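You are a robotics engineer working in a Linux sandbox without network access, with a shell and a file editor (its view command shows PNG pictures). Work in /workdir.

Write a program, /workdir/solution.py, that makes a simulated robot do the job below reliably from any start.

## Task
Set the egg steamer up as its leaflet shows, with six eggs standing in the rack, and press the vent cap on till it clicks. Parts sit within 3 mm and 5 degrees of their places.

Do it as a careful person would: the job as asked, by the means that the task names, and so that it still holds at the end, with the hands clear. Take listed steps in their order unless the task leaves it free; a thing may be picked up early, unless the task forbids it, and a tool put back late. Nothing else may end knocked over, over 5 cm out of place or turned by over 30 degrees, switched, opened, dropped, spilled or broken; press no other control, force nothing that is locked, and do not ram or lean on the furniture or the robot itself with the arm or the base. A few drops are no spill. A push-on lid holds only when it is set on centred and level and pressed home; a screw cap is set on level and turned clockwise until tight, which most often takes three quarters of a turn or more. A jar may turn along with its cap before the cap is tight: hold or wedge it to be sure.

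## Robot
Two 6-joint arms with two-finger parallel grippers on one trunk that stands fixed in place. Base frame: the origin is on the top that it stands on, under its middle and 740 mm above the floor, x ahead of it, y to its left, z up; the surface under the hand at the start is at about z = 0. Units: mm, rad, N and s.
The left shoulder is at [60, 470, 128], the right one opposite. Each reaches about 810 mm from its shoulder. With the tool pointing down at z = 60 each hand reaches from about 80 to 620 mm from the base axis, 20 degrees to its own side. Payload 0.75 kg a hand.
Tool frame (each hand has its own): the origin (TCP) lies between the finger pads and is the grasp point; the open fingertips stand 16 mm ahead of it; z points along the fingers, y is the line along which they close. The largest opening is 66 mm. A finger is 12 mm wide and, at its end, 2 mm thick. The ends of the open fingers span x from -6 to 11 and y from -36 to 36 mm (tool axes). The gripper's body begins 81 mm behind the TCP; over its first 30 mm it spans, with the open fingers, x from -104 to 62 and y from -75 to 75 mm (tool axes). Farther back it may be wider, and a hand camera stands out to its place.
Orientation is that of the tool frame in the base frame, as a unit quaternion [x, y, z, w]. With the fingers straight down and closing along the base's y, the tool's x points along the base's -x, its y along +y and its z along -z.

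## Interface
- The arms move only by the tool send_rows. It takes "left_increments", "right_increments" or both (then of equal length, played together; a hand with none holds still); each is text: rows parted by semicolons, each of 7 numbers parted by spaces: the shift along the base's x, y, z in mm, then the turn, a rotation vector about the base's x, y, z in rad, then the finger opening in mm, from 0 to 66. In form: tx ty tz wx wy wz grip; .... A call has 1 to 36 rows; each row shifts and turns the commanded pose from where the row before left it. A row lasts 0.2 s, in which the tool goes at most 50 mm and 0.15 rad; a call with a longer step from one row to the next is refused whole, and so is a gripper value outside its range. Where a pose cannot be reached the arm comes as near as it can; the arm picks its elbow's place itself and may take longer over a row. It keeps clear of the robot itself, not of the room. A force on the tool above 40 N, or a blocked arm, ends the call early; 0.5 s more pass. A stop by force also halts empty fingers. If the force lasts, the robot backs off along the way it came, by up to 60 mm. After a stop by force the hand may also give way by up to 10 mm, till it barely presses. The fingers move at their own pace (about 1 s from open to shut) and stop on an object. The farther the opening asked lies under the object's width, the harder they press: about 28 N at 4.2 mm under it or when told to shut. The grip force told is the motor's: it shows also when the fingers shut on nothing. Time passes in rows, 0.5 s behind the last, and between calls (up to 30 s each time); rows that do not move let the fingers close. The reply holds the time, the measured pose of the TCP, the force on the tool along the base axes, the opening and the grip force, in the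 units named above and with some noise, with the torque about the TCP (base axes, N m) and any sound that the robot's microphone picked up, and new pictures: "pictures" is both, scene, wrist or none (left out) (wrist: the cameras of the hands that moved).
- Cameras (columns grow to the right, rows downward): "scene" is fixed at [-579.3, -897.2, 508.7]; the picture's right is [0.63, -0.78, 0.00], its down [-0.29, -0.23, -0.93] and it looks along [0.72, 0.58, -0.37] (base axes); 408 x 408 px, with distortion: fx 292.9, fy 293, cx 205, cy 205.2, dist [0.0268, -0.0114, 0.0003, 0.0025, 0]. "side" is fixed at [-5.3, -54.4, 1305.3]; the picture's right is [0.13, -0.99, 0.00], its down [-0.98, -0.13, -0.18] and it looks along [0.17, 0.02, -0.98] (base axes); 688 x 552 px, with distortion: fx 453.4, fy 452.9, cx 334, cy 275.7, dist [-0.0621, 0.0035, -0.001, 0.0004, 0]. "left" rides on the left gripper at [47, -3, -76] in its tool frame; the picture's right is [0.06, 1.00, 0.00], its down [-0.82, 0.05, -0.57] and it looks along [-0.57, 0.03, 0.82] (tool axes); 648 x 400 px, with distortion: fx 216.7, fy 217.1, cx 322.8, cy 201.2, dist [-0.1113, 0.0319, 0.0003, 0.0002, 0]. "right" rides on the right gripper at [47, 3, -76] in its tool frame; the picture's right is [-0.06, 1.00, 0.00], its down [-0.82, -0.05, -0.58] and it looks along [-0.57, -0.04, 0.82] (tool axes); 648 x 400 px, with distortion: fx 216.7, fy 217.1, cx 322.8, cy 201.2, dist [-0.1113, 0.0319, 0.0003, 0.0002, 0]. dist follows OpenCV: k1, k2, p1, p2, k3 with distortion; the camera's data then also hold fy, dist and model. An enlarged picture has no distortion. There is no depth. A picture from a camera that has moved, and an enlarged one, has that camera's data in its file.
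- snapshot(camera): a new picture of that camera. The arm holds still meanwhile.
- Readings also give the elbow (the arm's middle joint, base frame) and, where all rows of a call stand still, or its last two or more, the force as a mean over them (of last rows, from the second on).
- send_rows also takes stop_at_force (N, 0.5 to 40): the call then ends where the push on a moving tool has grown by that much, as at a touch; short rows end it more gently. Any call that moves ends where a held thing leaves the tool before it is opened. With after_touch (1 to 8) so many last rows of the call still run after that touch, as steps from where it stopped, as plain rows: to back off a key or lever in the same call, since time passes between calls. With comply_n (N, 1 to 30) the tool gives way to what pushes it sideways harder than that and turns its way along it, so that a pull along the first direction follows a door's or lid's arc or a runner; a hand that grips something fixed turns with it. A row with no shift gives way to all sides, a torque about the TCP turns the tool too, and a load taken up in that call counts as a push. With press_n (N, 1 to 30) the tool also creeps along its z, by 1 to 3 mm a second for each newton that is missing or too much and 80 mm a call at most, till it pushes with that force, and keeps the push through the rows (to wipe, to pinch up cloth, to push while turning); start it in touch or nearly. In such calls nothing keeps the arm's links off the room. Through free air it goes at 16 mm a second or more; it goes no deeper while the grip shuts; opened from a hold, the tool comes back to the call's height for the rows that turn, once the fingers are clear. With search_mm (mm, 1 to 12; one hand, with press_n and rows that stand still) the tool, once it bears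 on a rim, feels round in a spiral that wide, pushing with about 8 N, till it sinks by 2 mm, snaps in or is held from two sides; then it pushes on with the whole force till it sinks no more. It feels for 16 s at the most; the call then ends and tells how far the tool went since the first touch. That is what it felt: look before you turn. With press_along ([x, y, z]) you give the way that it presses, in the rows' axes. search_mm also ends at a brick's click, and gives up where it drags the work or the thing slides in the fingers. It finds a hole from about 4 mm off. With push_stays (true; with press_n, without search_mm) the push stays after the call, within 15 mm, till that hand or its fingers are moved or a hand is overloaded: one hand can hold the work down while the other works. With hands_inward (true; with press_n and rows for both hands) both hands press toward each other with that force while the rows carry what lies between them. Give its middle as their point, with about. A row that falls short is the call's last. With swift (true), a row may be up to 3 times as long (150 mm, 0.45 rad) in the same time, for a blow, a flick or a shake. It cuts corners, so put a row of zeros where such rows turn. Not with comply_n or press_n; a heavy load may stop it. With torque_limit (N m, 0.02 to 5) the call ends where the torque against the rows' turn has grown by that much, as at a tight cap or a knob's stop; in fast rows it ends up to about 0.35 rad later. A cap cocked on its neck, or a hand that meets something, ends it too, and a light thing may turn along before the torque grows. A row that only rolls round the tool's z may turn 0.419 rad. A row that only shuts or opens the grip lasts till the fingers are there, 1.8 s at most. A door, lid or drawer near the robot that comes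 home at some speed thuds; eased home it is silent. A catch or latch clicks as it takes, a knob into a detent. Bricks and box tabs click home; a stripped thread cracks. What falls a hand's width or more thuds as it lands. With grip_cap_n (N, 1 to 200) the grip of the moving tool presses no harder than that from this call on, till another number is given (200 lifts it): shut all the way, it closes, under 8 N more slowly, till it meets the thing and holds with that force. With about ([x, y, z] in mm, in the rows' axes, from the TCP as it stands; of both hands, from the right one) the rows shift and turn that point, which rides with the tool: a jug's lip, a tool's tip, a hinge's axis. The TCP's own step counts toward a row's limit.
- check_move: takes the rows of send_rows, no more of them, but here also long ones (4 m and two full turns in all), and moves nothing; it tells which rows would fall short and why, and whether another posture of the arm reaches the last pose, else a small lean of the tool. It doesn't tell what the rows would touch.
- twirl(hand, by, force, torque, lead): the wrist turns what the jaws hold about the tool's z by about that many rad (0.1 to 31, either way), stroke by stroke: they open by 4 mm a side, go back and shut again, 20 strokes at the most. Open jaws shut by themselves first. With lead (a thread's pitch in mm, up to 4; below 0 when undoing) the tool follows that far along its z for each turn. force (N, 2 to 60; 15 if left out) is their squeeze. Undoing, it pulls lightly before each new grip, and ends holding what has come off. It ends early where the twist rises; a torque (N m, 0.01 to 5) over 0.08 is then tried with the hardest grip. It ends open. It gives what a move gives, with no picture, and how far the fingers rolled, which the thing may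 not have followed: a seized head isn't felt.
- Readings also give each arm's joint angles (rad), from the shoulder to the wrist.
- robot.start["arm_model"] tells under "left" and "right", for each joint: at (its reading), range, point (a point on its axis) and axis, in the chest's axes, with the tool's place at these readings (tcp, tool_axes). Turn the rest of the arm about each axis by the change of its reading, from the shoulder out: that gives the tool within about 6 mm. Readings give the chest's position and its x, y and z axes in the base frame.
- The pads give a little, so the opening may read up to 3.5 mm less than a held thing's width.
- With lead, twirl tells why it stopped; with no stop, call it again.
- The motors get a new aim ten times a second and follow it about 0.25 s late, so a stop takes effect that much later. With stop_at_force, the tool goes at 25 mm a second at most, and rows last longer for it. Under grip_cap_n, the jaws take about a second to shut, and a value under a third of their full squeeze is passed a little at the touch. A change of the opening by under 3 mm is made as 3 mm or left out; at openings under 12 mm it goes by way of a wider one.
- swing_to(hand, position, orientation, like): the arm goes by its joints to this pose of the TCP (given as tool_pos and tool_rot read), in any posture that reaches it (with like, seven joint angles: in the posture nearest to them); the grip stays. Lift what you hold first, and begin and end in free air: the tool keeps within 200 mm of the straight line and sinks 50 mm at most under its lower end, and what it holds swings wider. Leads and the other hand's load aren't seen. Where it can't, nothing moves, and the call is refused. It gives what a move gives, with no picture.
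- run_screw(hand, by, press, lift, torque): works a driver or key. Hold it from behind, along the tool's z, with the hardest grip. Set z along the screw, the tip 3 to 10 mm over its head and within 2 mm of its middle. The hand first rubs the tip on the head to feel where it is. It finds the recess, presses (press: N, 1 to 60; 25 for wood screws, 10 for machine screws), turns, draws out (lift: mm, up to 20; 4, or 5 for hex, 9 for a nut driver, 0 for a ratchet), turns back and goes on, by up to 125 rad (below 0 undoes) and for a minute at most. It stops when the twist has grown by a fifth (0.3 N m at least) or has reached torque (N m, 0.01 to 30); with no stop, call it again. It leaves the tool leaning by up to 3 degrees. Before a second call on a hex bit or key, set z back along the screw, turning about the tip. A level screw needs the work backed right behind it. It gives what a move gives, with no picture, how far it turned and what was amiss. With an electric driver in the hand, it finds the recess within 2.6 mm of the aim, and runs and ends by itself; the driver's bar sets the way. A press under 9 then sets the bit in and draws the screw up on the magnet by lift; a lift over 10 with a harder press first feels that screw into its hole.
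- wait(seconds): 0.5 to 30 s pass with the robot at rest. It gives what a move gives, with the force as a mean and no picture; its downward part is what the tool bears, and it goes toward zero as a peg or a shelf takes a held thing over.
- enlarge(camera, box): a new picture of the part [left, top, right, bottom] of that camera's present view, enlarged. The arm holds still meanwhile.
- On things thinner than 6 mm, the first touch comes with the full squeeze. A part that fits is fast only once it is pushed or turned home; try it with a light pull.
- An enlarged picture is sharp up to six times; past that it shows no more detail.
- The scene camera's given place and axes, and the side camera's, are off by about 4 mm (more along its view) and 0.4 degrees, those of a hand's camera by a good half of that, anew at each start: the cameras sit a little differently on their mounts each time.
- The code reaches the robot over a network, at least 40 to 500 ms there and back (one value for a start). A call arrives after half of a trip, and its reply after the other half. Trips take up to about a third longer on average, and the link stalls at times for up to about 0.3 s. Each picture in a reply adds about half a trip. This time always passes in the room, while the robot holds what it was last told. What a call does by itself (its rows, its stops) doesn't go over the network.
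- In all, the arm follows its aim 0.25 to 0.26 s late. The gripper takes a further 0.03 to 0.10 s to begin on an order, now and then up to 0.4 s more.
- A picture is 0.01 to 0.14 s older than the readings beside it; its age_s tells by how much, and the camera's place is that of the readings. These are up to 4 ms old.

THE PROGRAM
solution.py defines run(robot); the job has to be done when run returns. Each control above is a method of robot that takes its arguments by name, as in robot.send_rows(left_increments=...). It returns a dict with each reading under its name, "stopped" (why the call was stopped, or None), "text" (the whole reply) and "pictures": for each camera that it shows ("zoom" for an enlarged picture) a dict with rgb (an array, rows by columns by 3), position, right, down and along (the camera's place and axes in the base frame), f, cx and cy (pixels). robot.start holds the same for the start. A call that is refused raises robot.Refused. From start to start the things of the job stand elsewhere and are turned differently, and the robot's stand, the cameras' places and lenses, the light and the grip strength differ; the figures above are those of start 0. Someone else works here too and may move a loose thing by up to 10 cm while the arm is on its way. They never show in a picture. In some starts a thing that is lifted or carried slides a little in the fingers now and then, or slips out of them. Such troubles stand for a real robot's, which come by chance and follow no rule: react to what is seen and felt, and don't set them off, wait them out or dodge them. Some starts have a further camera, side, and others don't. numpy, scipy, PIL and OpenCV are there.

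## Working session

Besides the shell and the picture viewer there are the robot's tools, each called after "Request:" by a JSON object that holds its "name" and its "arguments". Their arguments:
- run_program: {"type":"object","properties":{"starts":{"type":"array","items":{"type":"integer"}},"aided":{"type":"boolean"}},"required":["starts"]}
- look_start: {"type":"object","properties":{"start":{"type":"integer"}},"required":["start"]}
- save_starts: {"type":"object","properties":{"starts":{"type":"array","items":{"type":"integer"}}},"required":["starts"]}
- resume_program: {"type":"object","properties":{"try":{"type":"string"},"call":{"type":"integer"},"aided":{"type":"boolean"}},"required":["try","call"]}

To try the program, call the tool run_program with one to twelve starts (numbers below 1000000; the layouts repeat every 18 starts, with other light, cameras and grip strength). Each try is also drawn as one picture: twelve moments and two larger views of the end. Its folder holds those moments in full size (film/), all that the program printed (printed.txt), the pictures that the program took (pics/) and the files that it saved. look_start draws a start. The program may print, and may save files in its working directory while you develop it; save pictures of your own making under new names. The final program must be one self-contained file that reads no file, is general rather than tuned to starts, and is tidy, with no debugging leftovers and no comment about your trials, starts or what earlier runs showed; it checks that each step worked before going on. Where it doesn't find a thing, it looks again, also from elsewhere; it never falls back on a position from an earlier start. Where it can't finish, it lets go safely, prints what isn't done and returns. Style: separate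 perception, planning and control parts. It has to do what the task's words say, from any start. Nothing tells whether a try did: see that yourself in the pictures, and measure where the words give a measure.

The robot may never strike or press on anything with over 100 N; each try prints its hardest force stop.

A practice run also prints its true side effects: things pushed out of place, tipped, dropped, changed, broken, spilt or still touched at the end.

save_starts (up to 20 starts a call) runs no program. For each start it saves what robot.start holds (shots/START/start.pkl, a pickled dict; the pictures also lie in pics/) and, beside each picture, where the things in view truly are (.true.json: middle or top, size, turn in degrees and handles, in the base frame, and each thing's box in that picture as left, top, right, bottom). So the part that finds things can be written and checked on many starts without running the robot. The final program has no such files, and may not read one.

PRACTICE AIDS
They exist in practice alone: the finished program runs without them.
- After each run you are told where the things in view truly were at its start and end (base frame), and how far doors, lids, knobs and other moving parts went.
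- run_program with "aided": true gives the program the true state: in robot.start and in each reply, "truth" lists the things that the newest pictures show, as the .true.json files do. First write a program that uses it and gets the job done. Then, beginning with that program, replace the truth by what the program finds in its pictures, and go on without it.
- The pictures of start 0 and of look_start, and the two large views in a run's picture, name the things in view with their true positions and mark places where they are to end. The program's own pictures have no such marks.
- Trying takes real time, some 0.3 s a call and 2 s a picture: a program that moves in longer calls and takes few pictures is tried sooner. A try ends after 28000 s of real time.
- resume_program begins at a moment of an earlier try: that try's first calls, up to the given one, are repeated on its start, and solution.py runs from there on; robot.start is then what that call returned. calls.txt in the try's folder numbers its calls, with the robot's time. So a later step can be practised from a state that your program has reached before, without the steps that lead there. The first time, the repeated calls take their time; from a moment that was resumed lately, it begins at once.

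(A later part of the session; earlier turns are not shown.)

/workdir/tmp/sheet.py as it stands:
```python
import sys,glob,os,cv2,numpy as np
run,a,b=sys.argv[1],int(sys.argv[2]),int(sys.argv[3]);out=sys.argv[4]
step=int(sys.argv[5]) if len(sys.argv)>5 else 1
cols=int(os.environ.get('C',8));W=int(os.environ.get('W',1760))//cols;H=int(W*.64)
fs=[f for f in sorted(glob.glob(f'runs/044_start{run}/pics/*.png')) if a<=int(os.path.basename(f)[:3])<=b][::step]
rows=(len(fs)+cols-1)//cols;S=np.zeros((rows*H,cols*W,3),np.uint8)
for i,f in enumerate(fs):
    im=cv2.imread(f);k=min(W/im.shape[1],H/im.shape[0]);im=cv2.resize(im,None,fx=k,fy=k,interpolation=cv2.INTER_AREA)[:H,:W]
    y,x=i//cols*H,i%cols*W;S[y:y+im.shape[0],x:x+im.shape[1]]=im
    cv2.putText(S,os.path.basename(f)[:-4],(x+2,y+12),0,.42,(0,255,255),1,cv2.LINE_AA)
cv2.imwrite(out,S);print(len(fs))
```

View /workdir/tmp/s0.png

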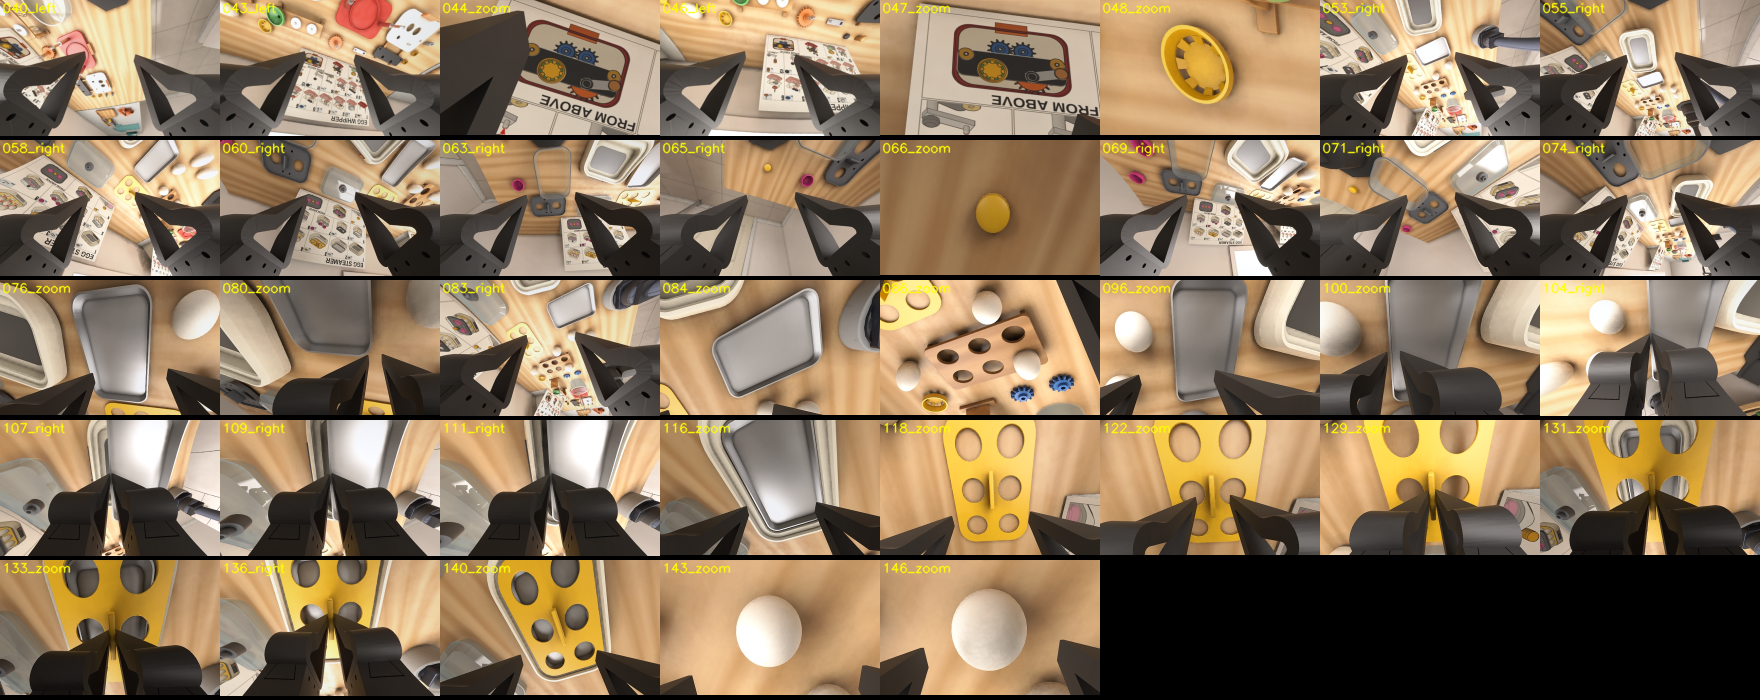

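```bash
cd /workdir && python tmp/sheet.py 450000 150 370 tmp/s0.png && python tmp/sheet.py 450000 371 560 tmp/s1.png
```

```text
65
61
```

View /workdir/tmp/s0.png

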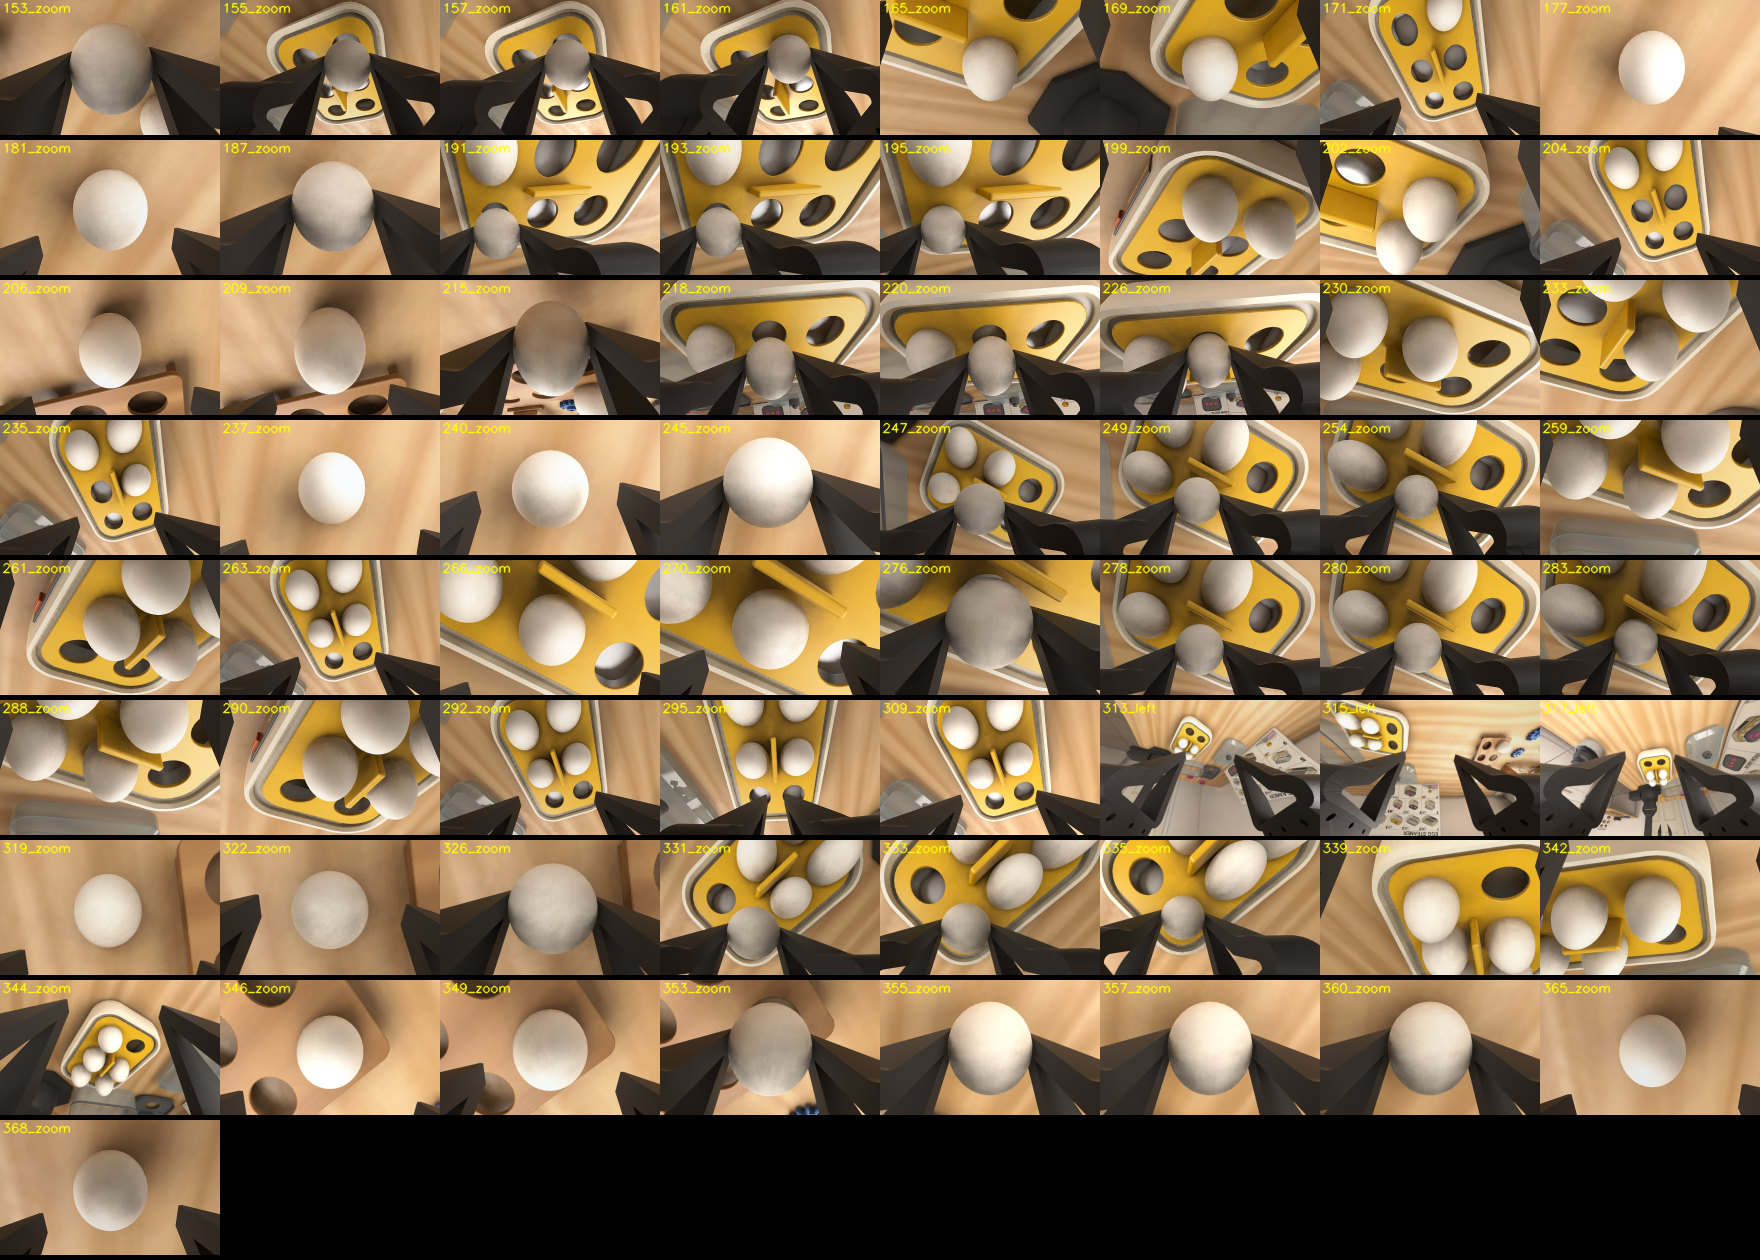

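View /workdir/tmp/s1.png

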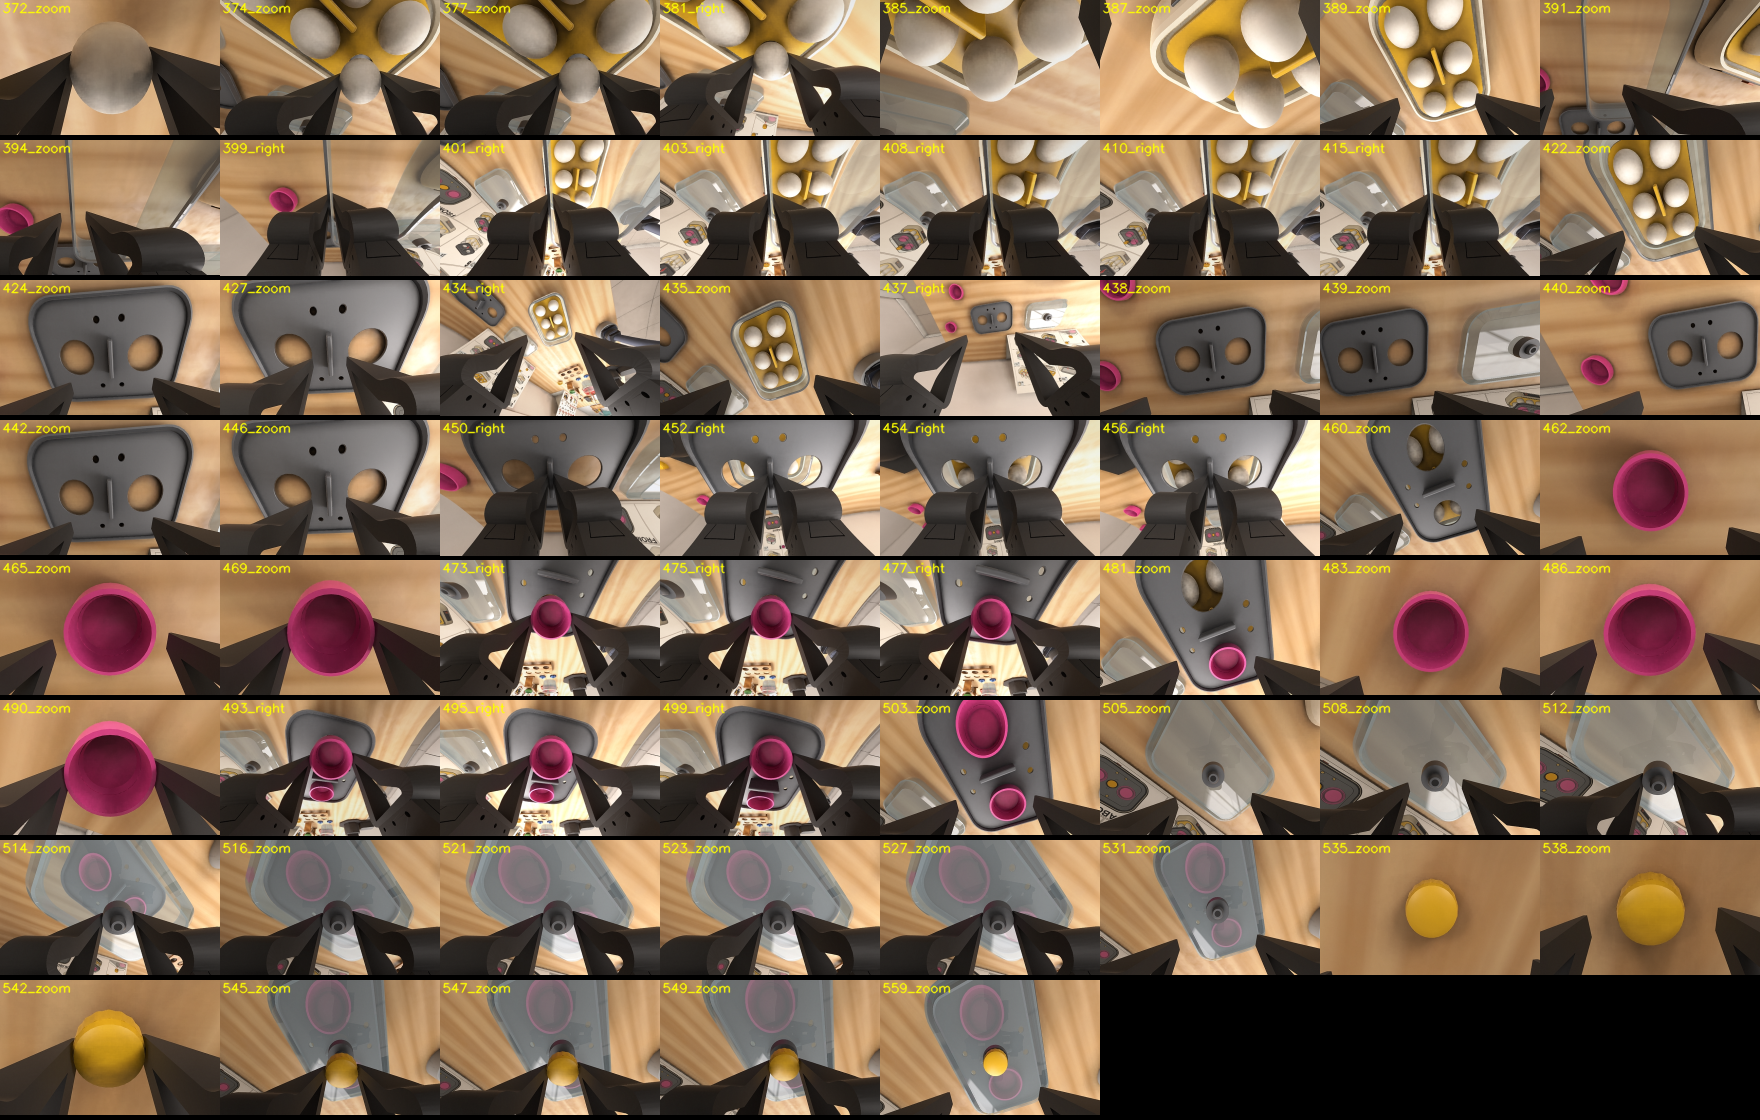

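```bash
cd /workdir && python tmp/sheet.py 450013 55 160 tmp/s0.png && python tmp/sheet.py 450014 70 300 tmp/s1.png && python tmp/sheet.py 450027 150 470 tmp/s2.png
```

```text
29
57
75
```

View /workdir/tmp/s0.png

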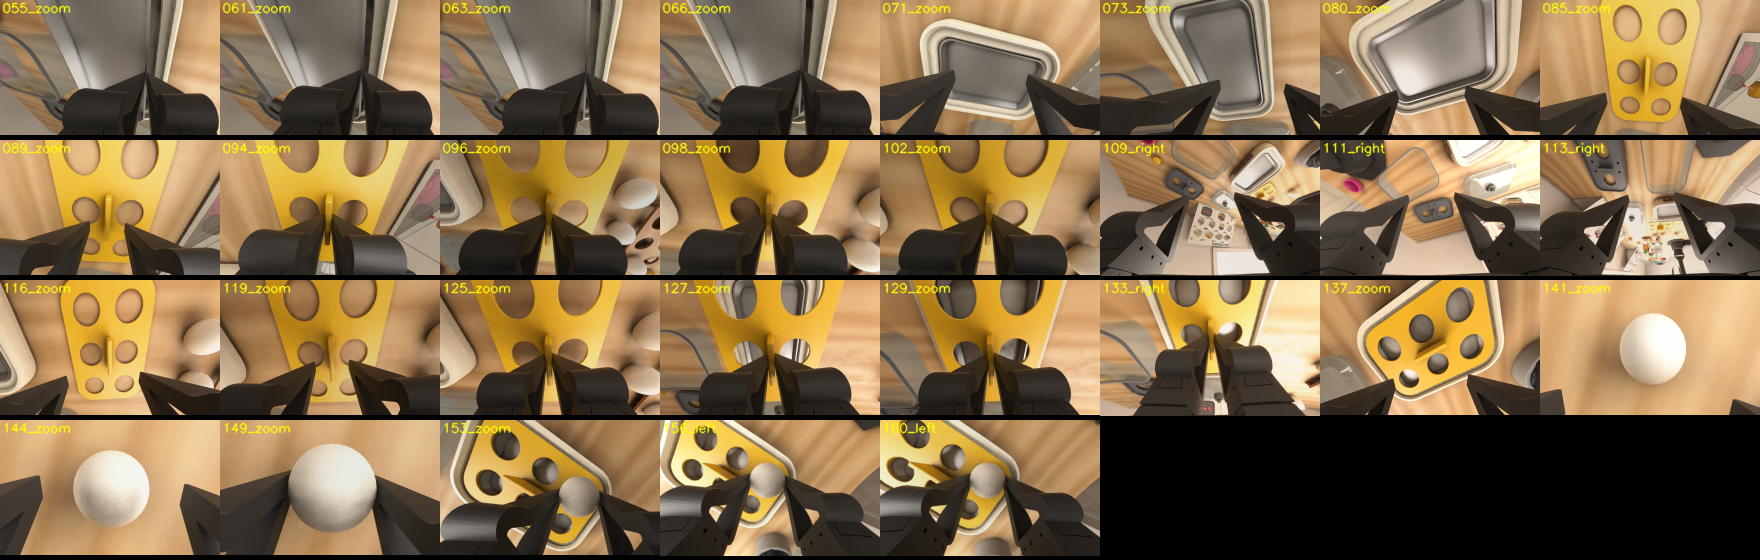

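View /workdir/tmp/s1.png

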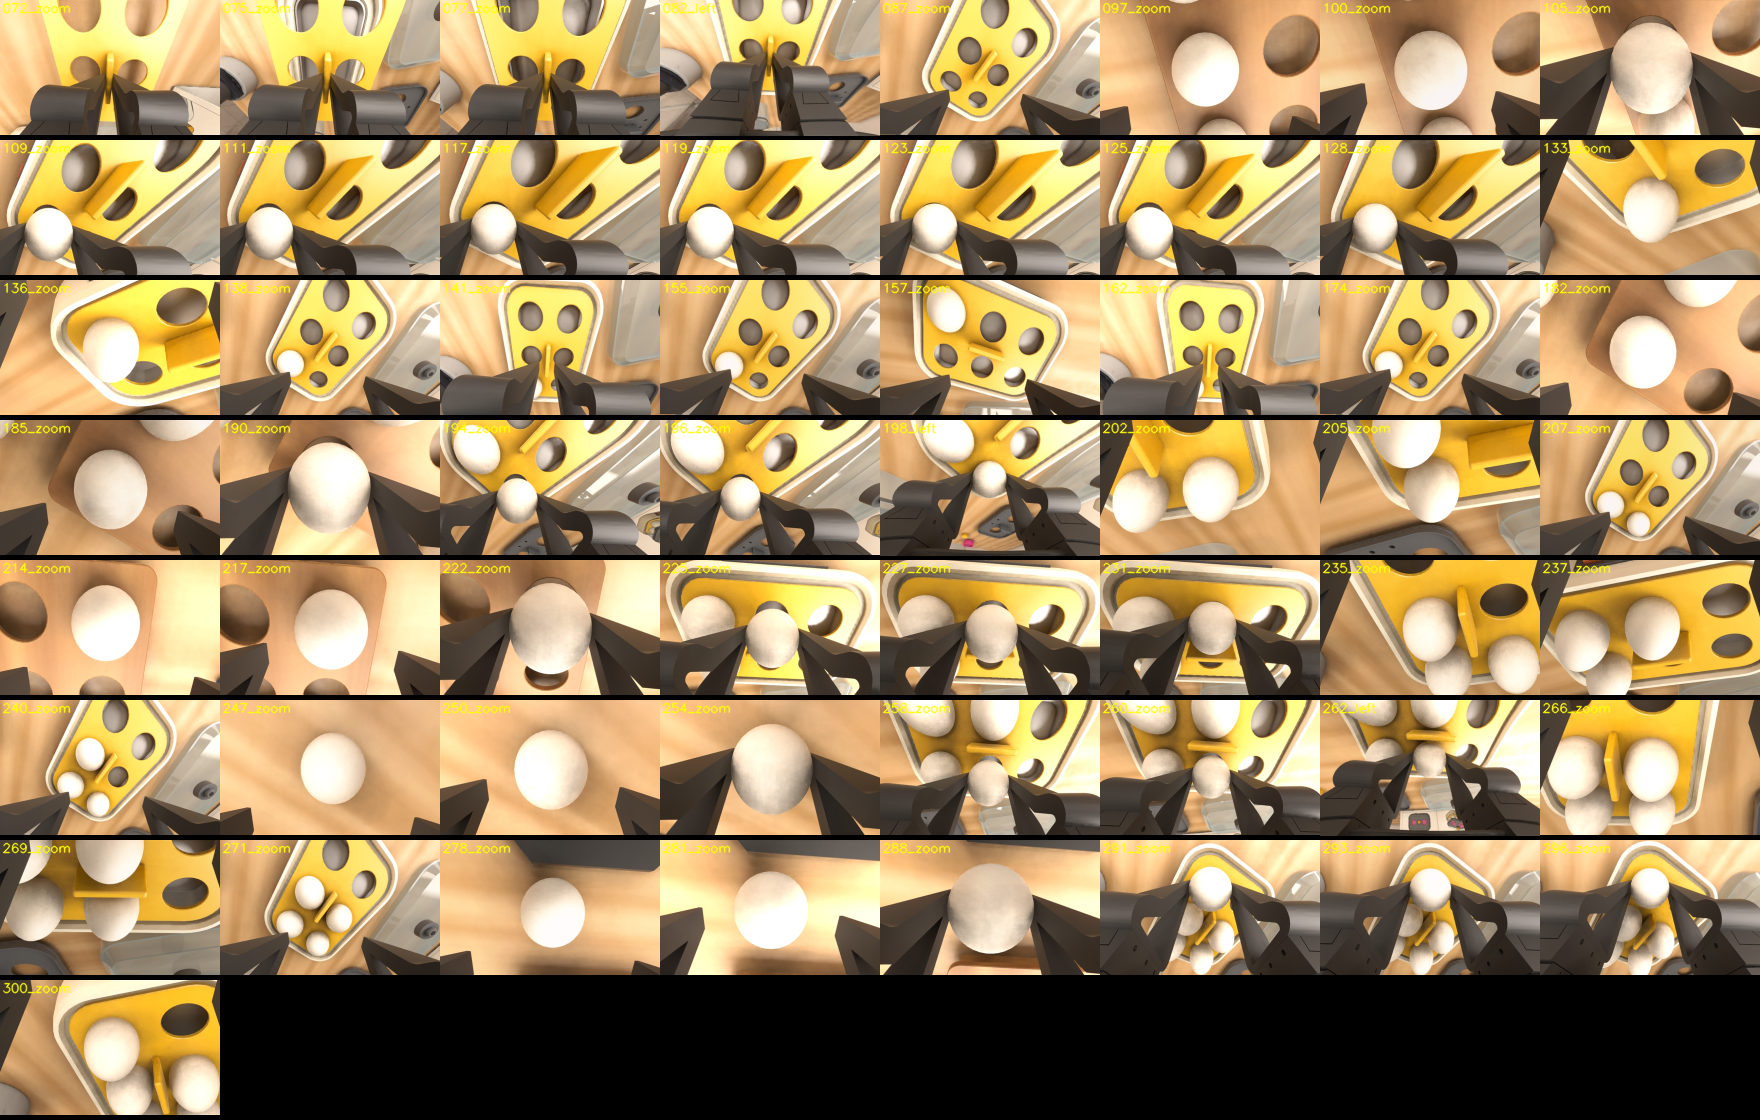

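View /workdir/tmp/s2.png

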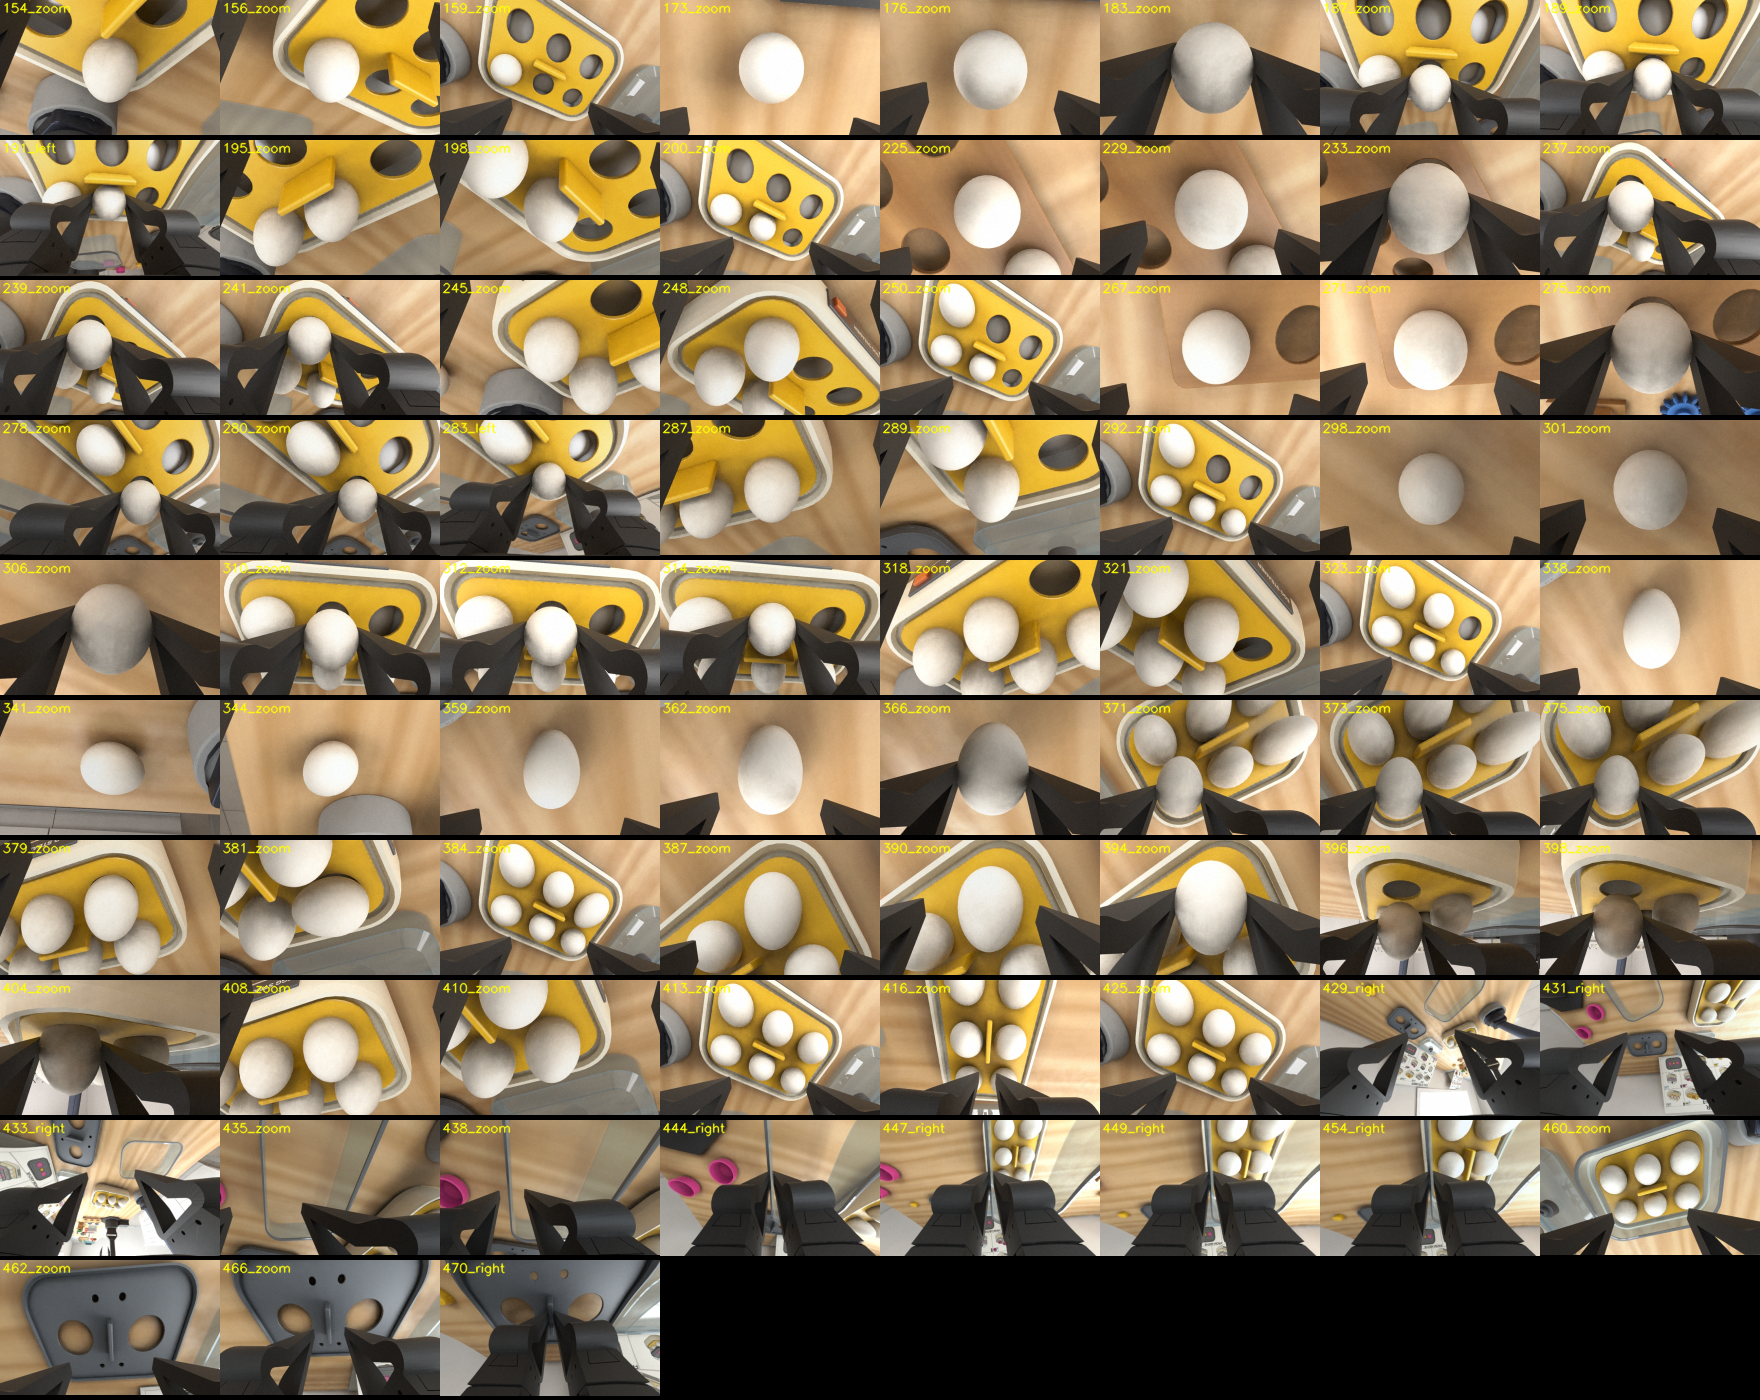

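```bash
cd /workdir && python tmp/sheet.py 450014 300 400 tmp/s0.png && python tmp/sheet.py 450030 80 340 tmp/s1.png && python - <<'EOF'
import glob,cv2,numpy as np
ds=sorted(glob.glob('/workdir/runs/044_*'));W,H=400,256
S=np.zeros((3*H,4*W,3),np.uint8)
for i,d in enumerate(ds):
    f=sorted(glob.glob(d+'/pics/*.png'))[-1];im=cv2.imread(f);k=min(W/im.shape[1],H/im.shape[0]);im=cv2.resize(im,None,fx=k,fy=k,interpolation=cv2.INTER_AREA)[:H,:W]
    y,x=i//4*H,i%4*W;S[y:y+im.shape[0],x:x+im.shape[1]]=im;cv2.putText(S,d[-6:],(x+3,y+16),0,.6,(0,255,255),1,cv2.LINE_AA)
cv2.imwrite('/workdir/tmp/s2.png',S)
EOF
```

```text
33
84
```

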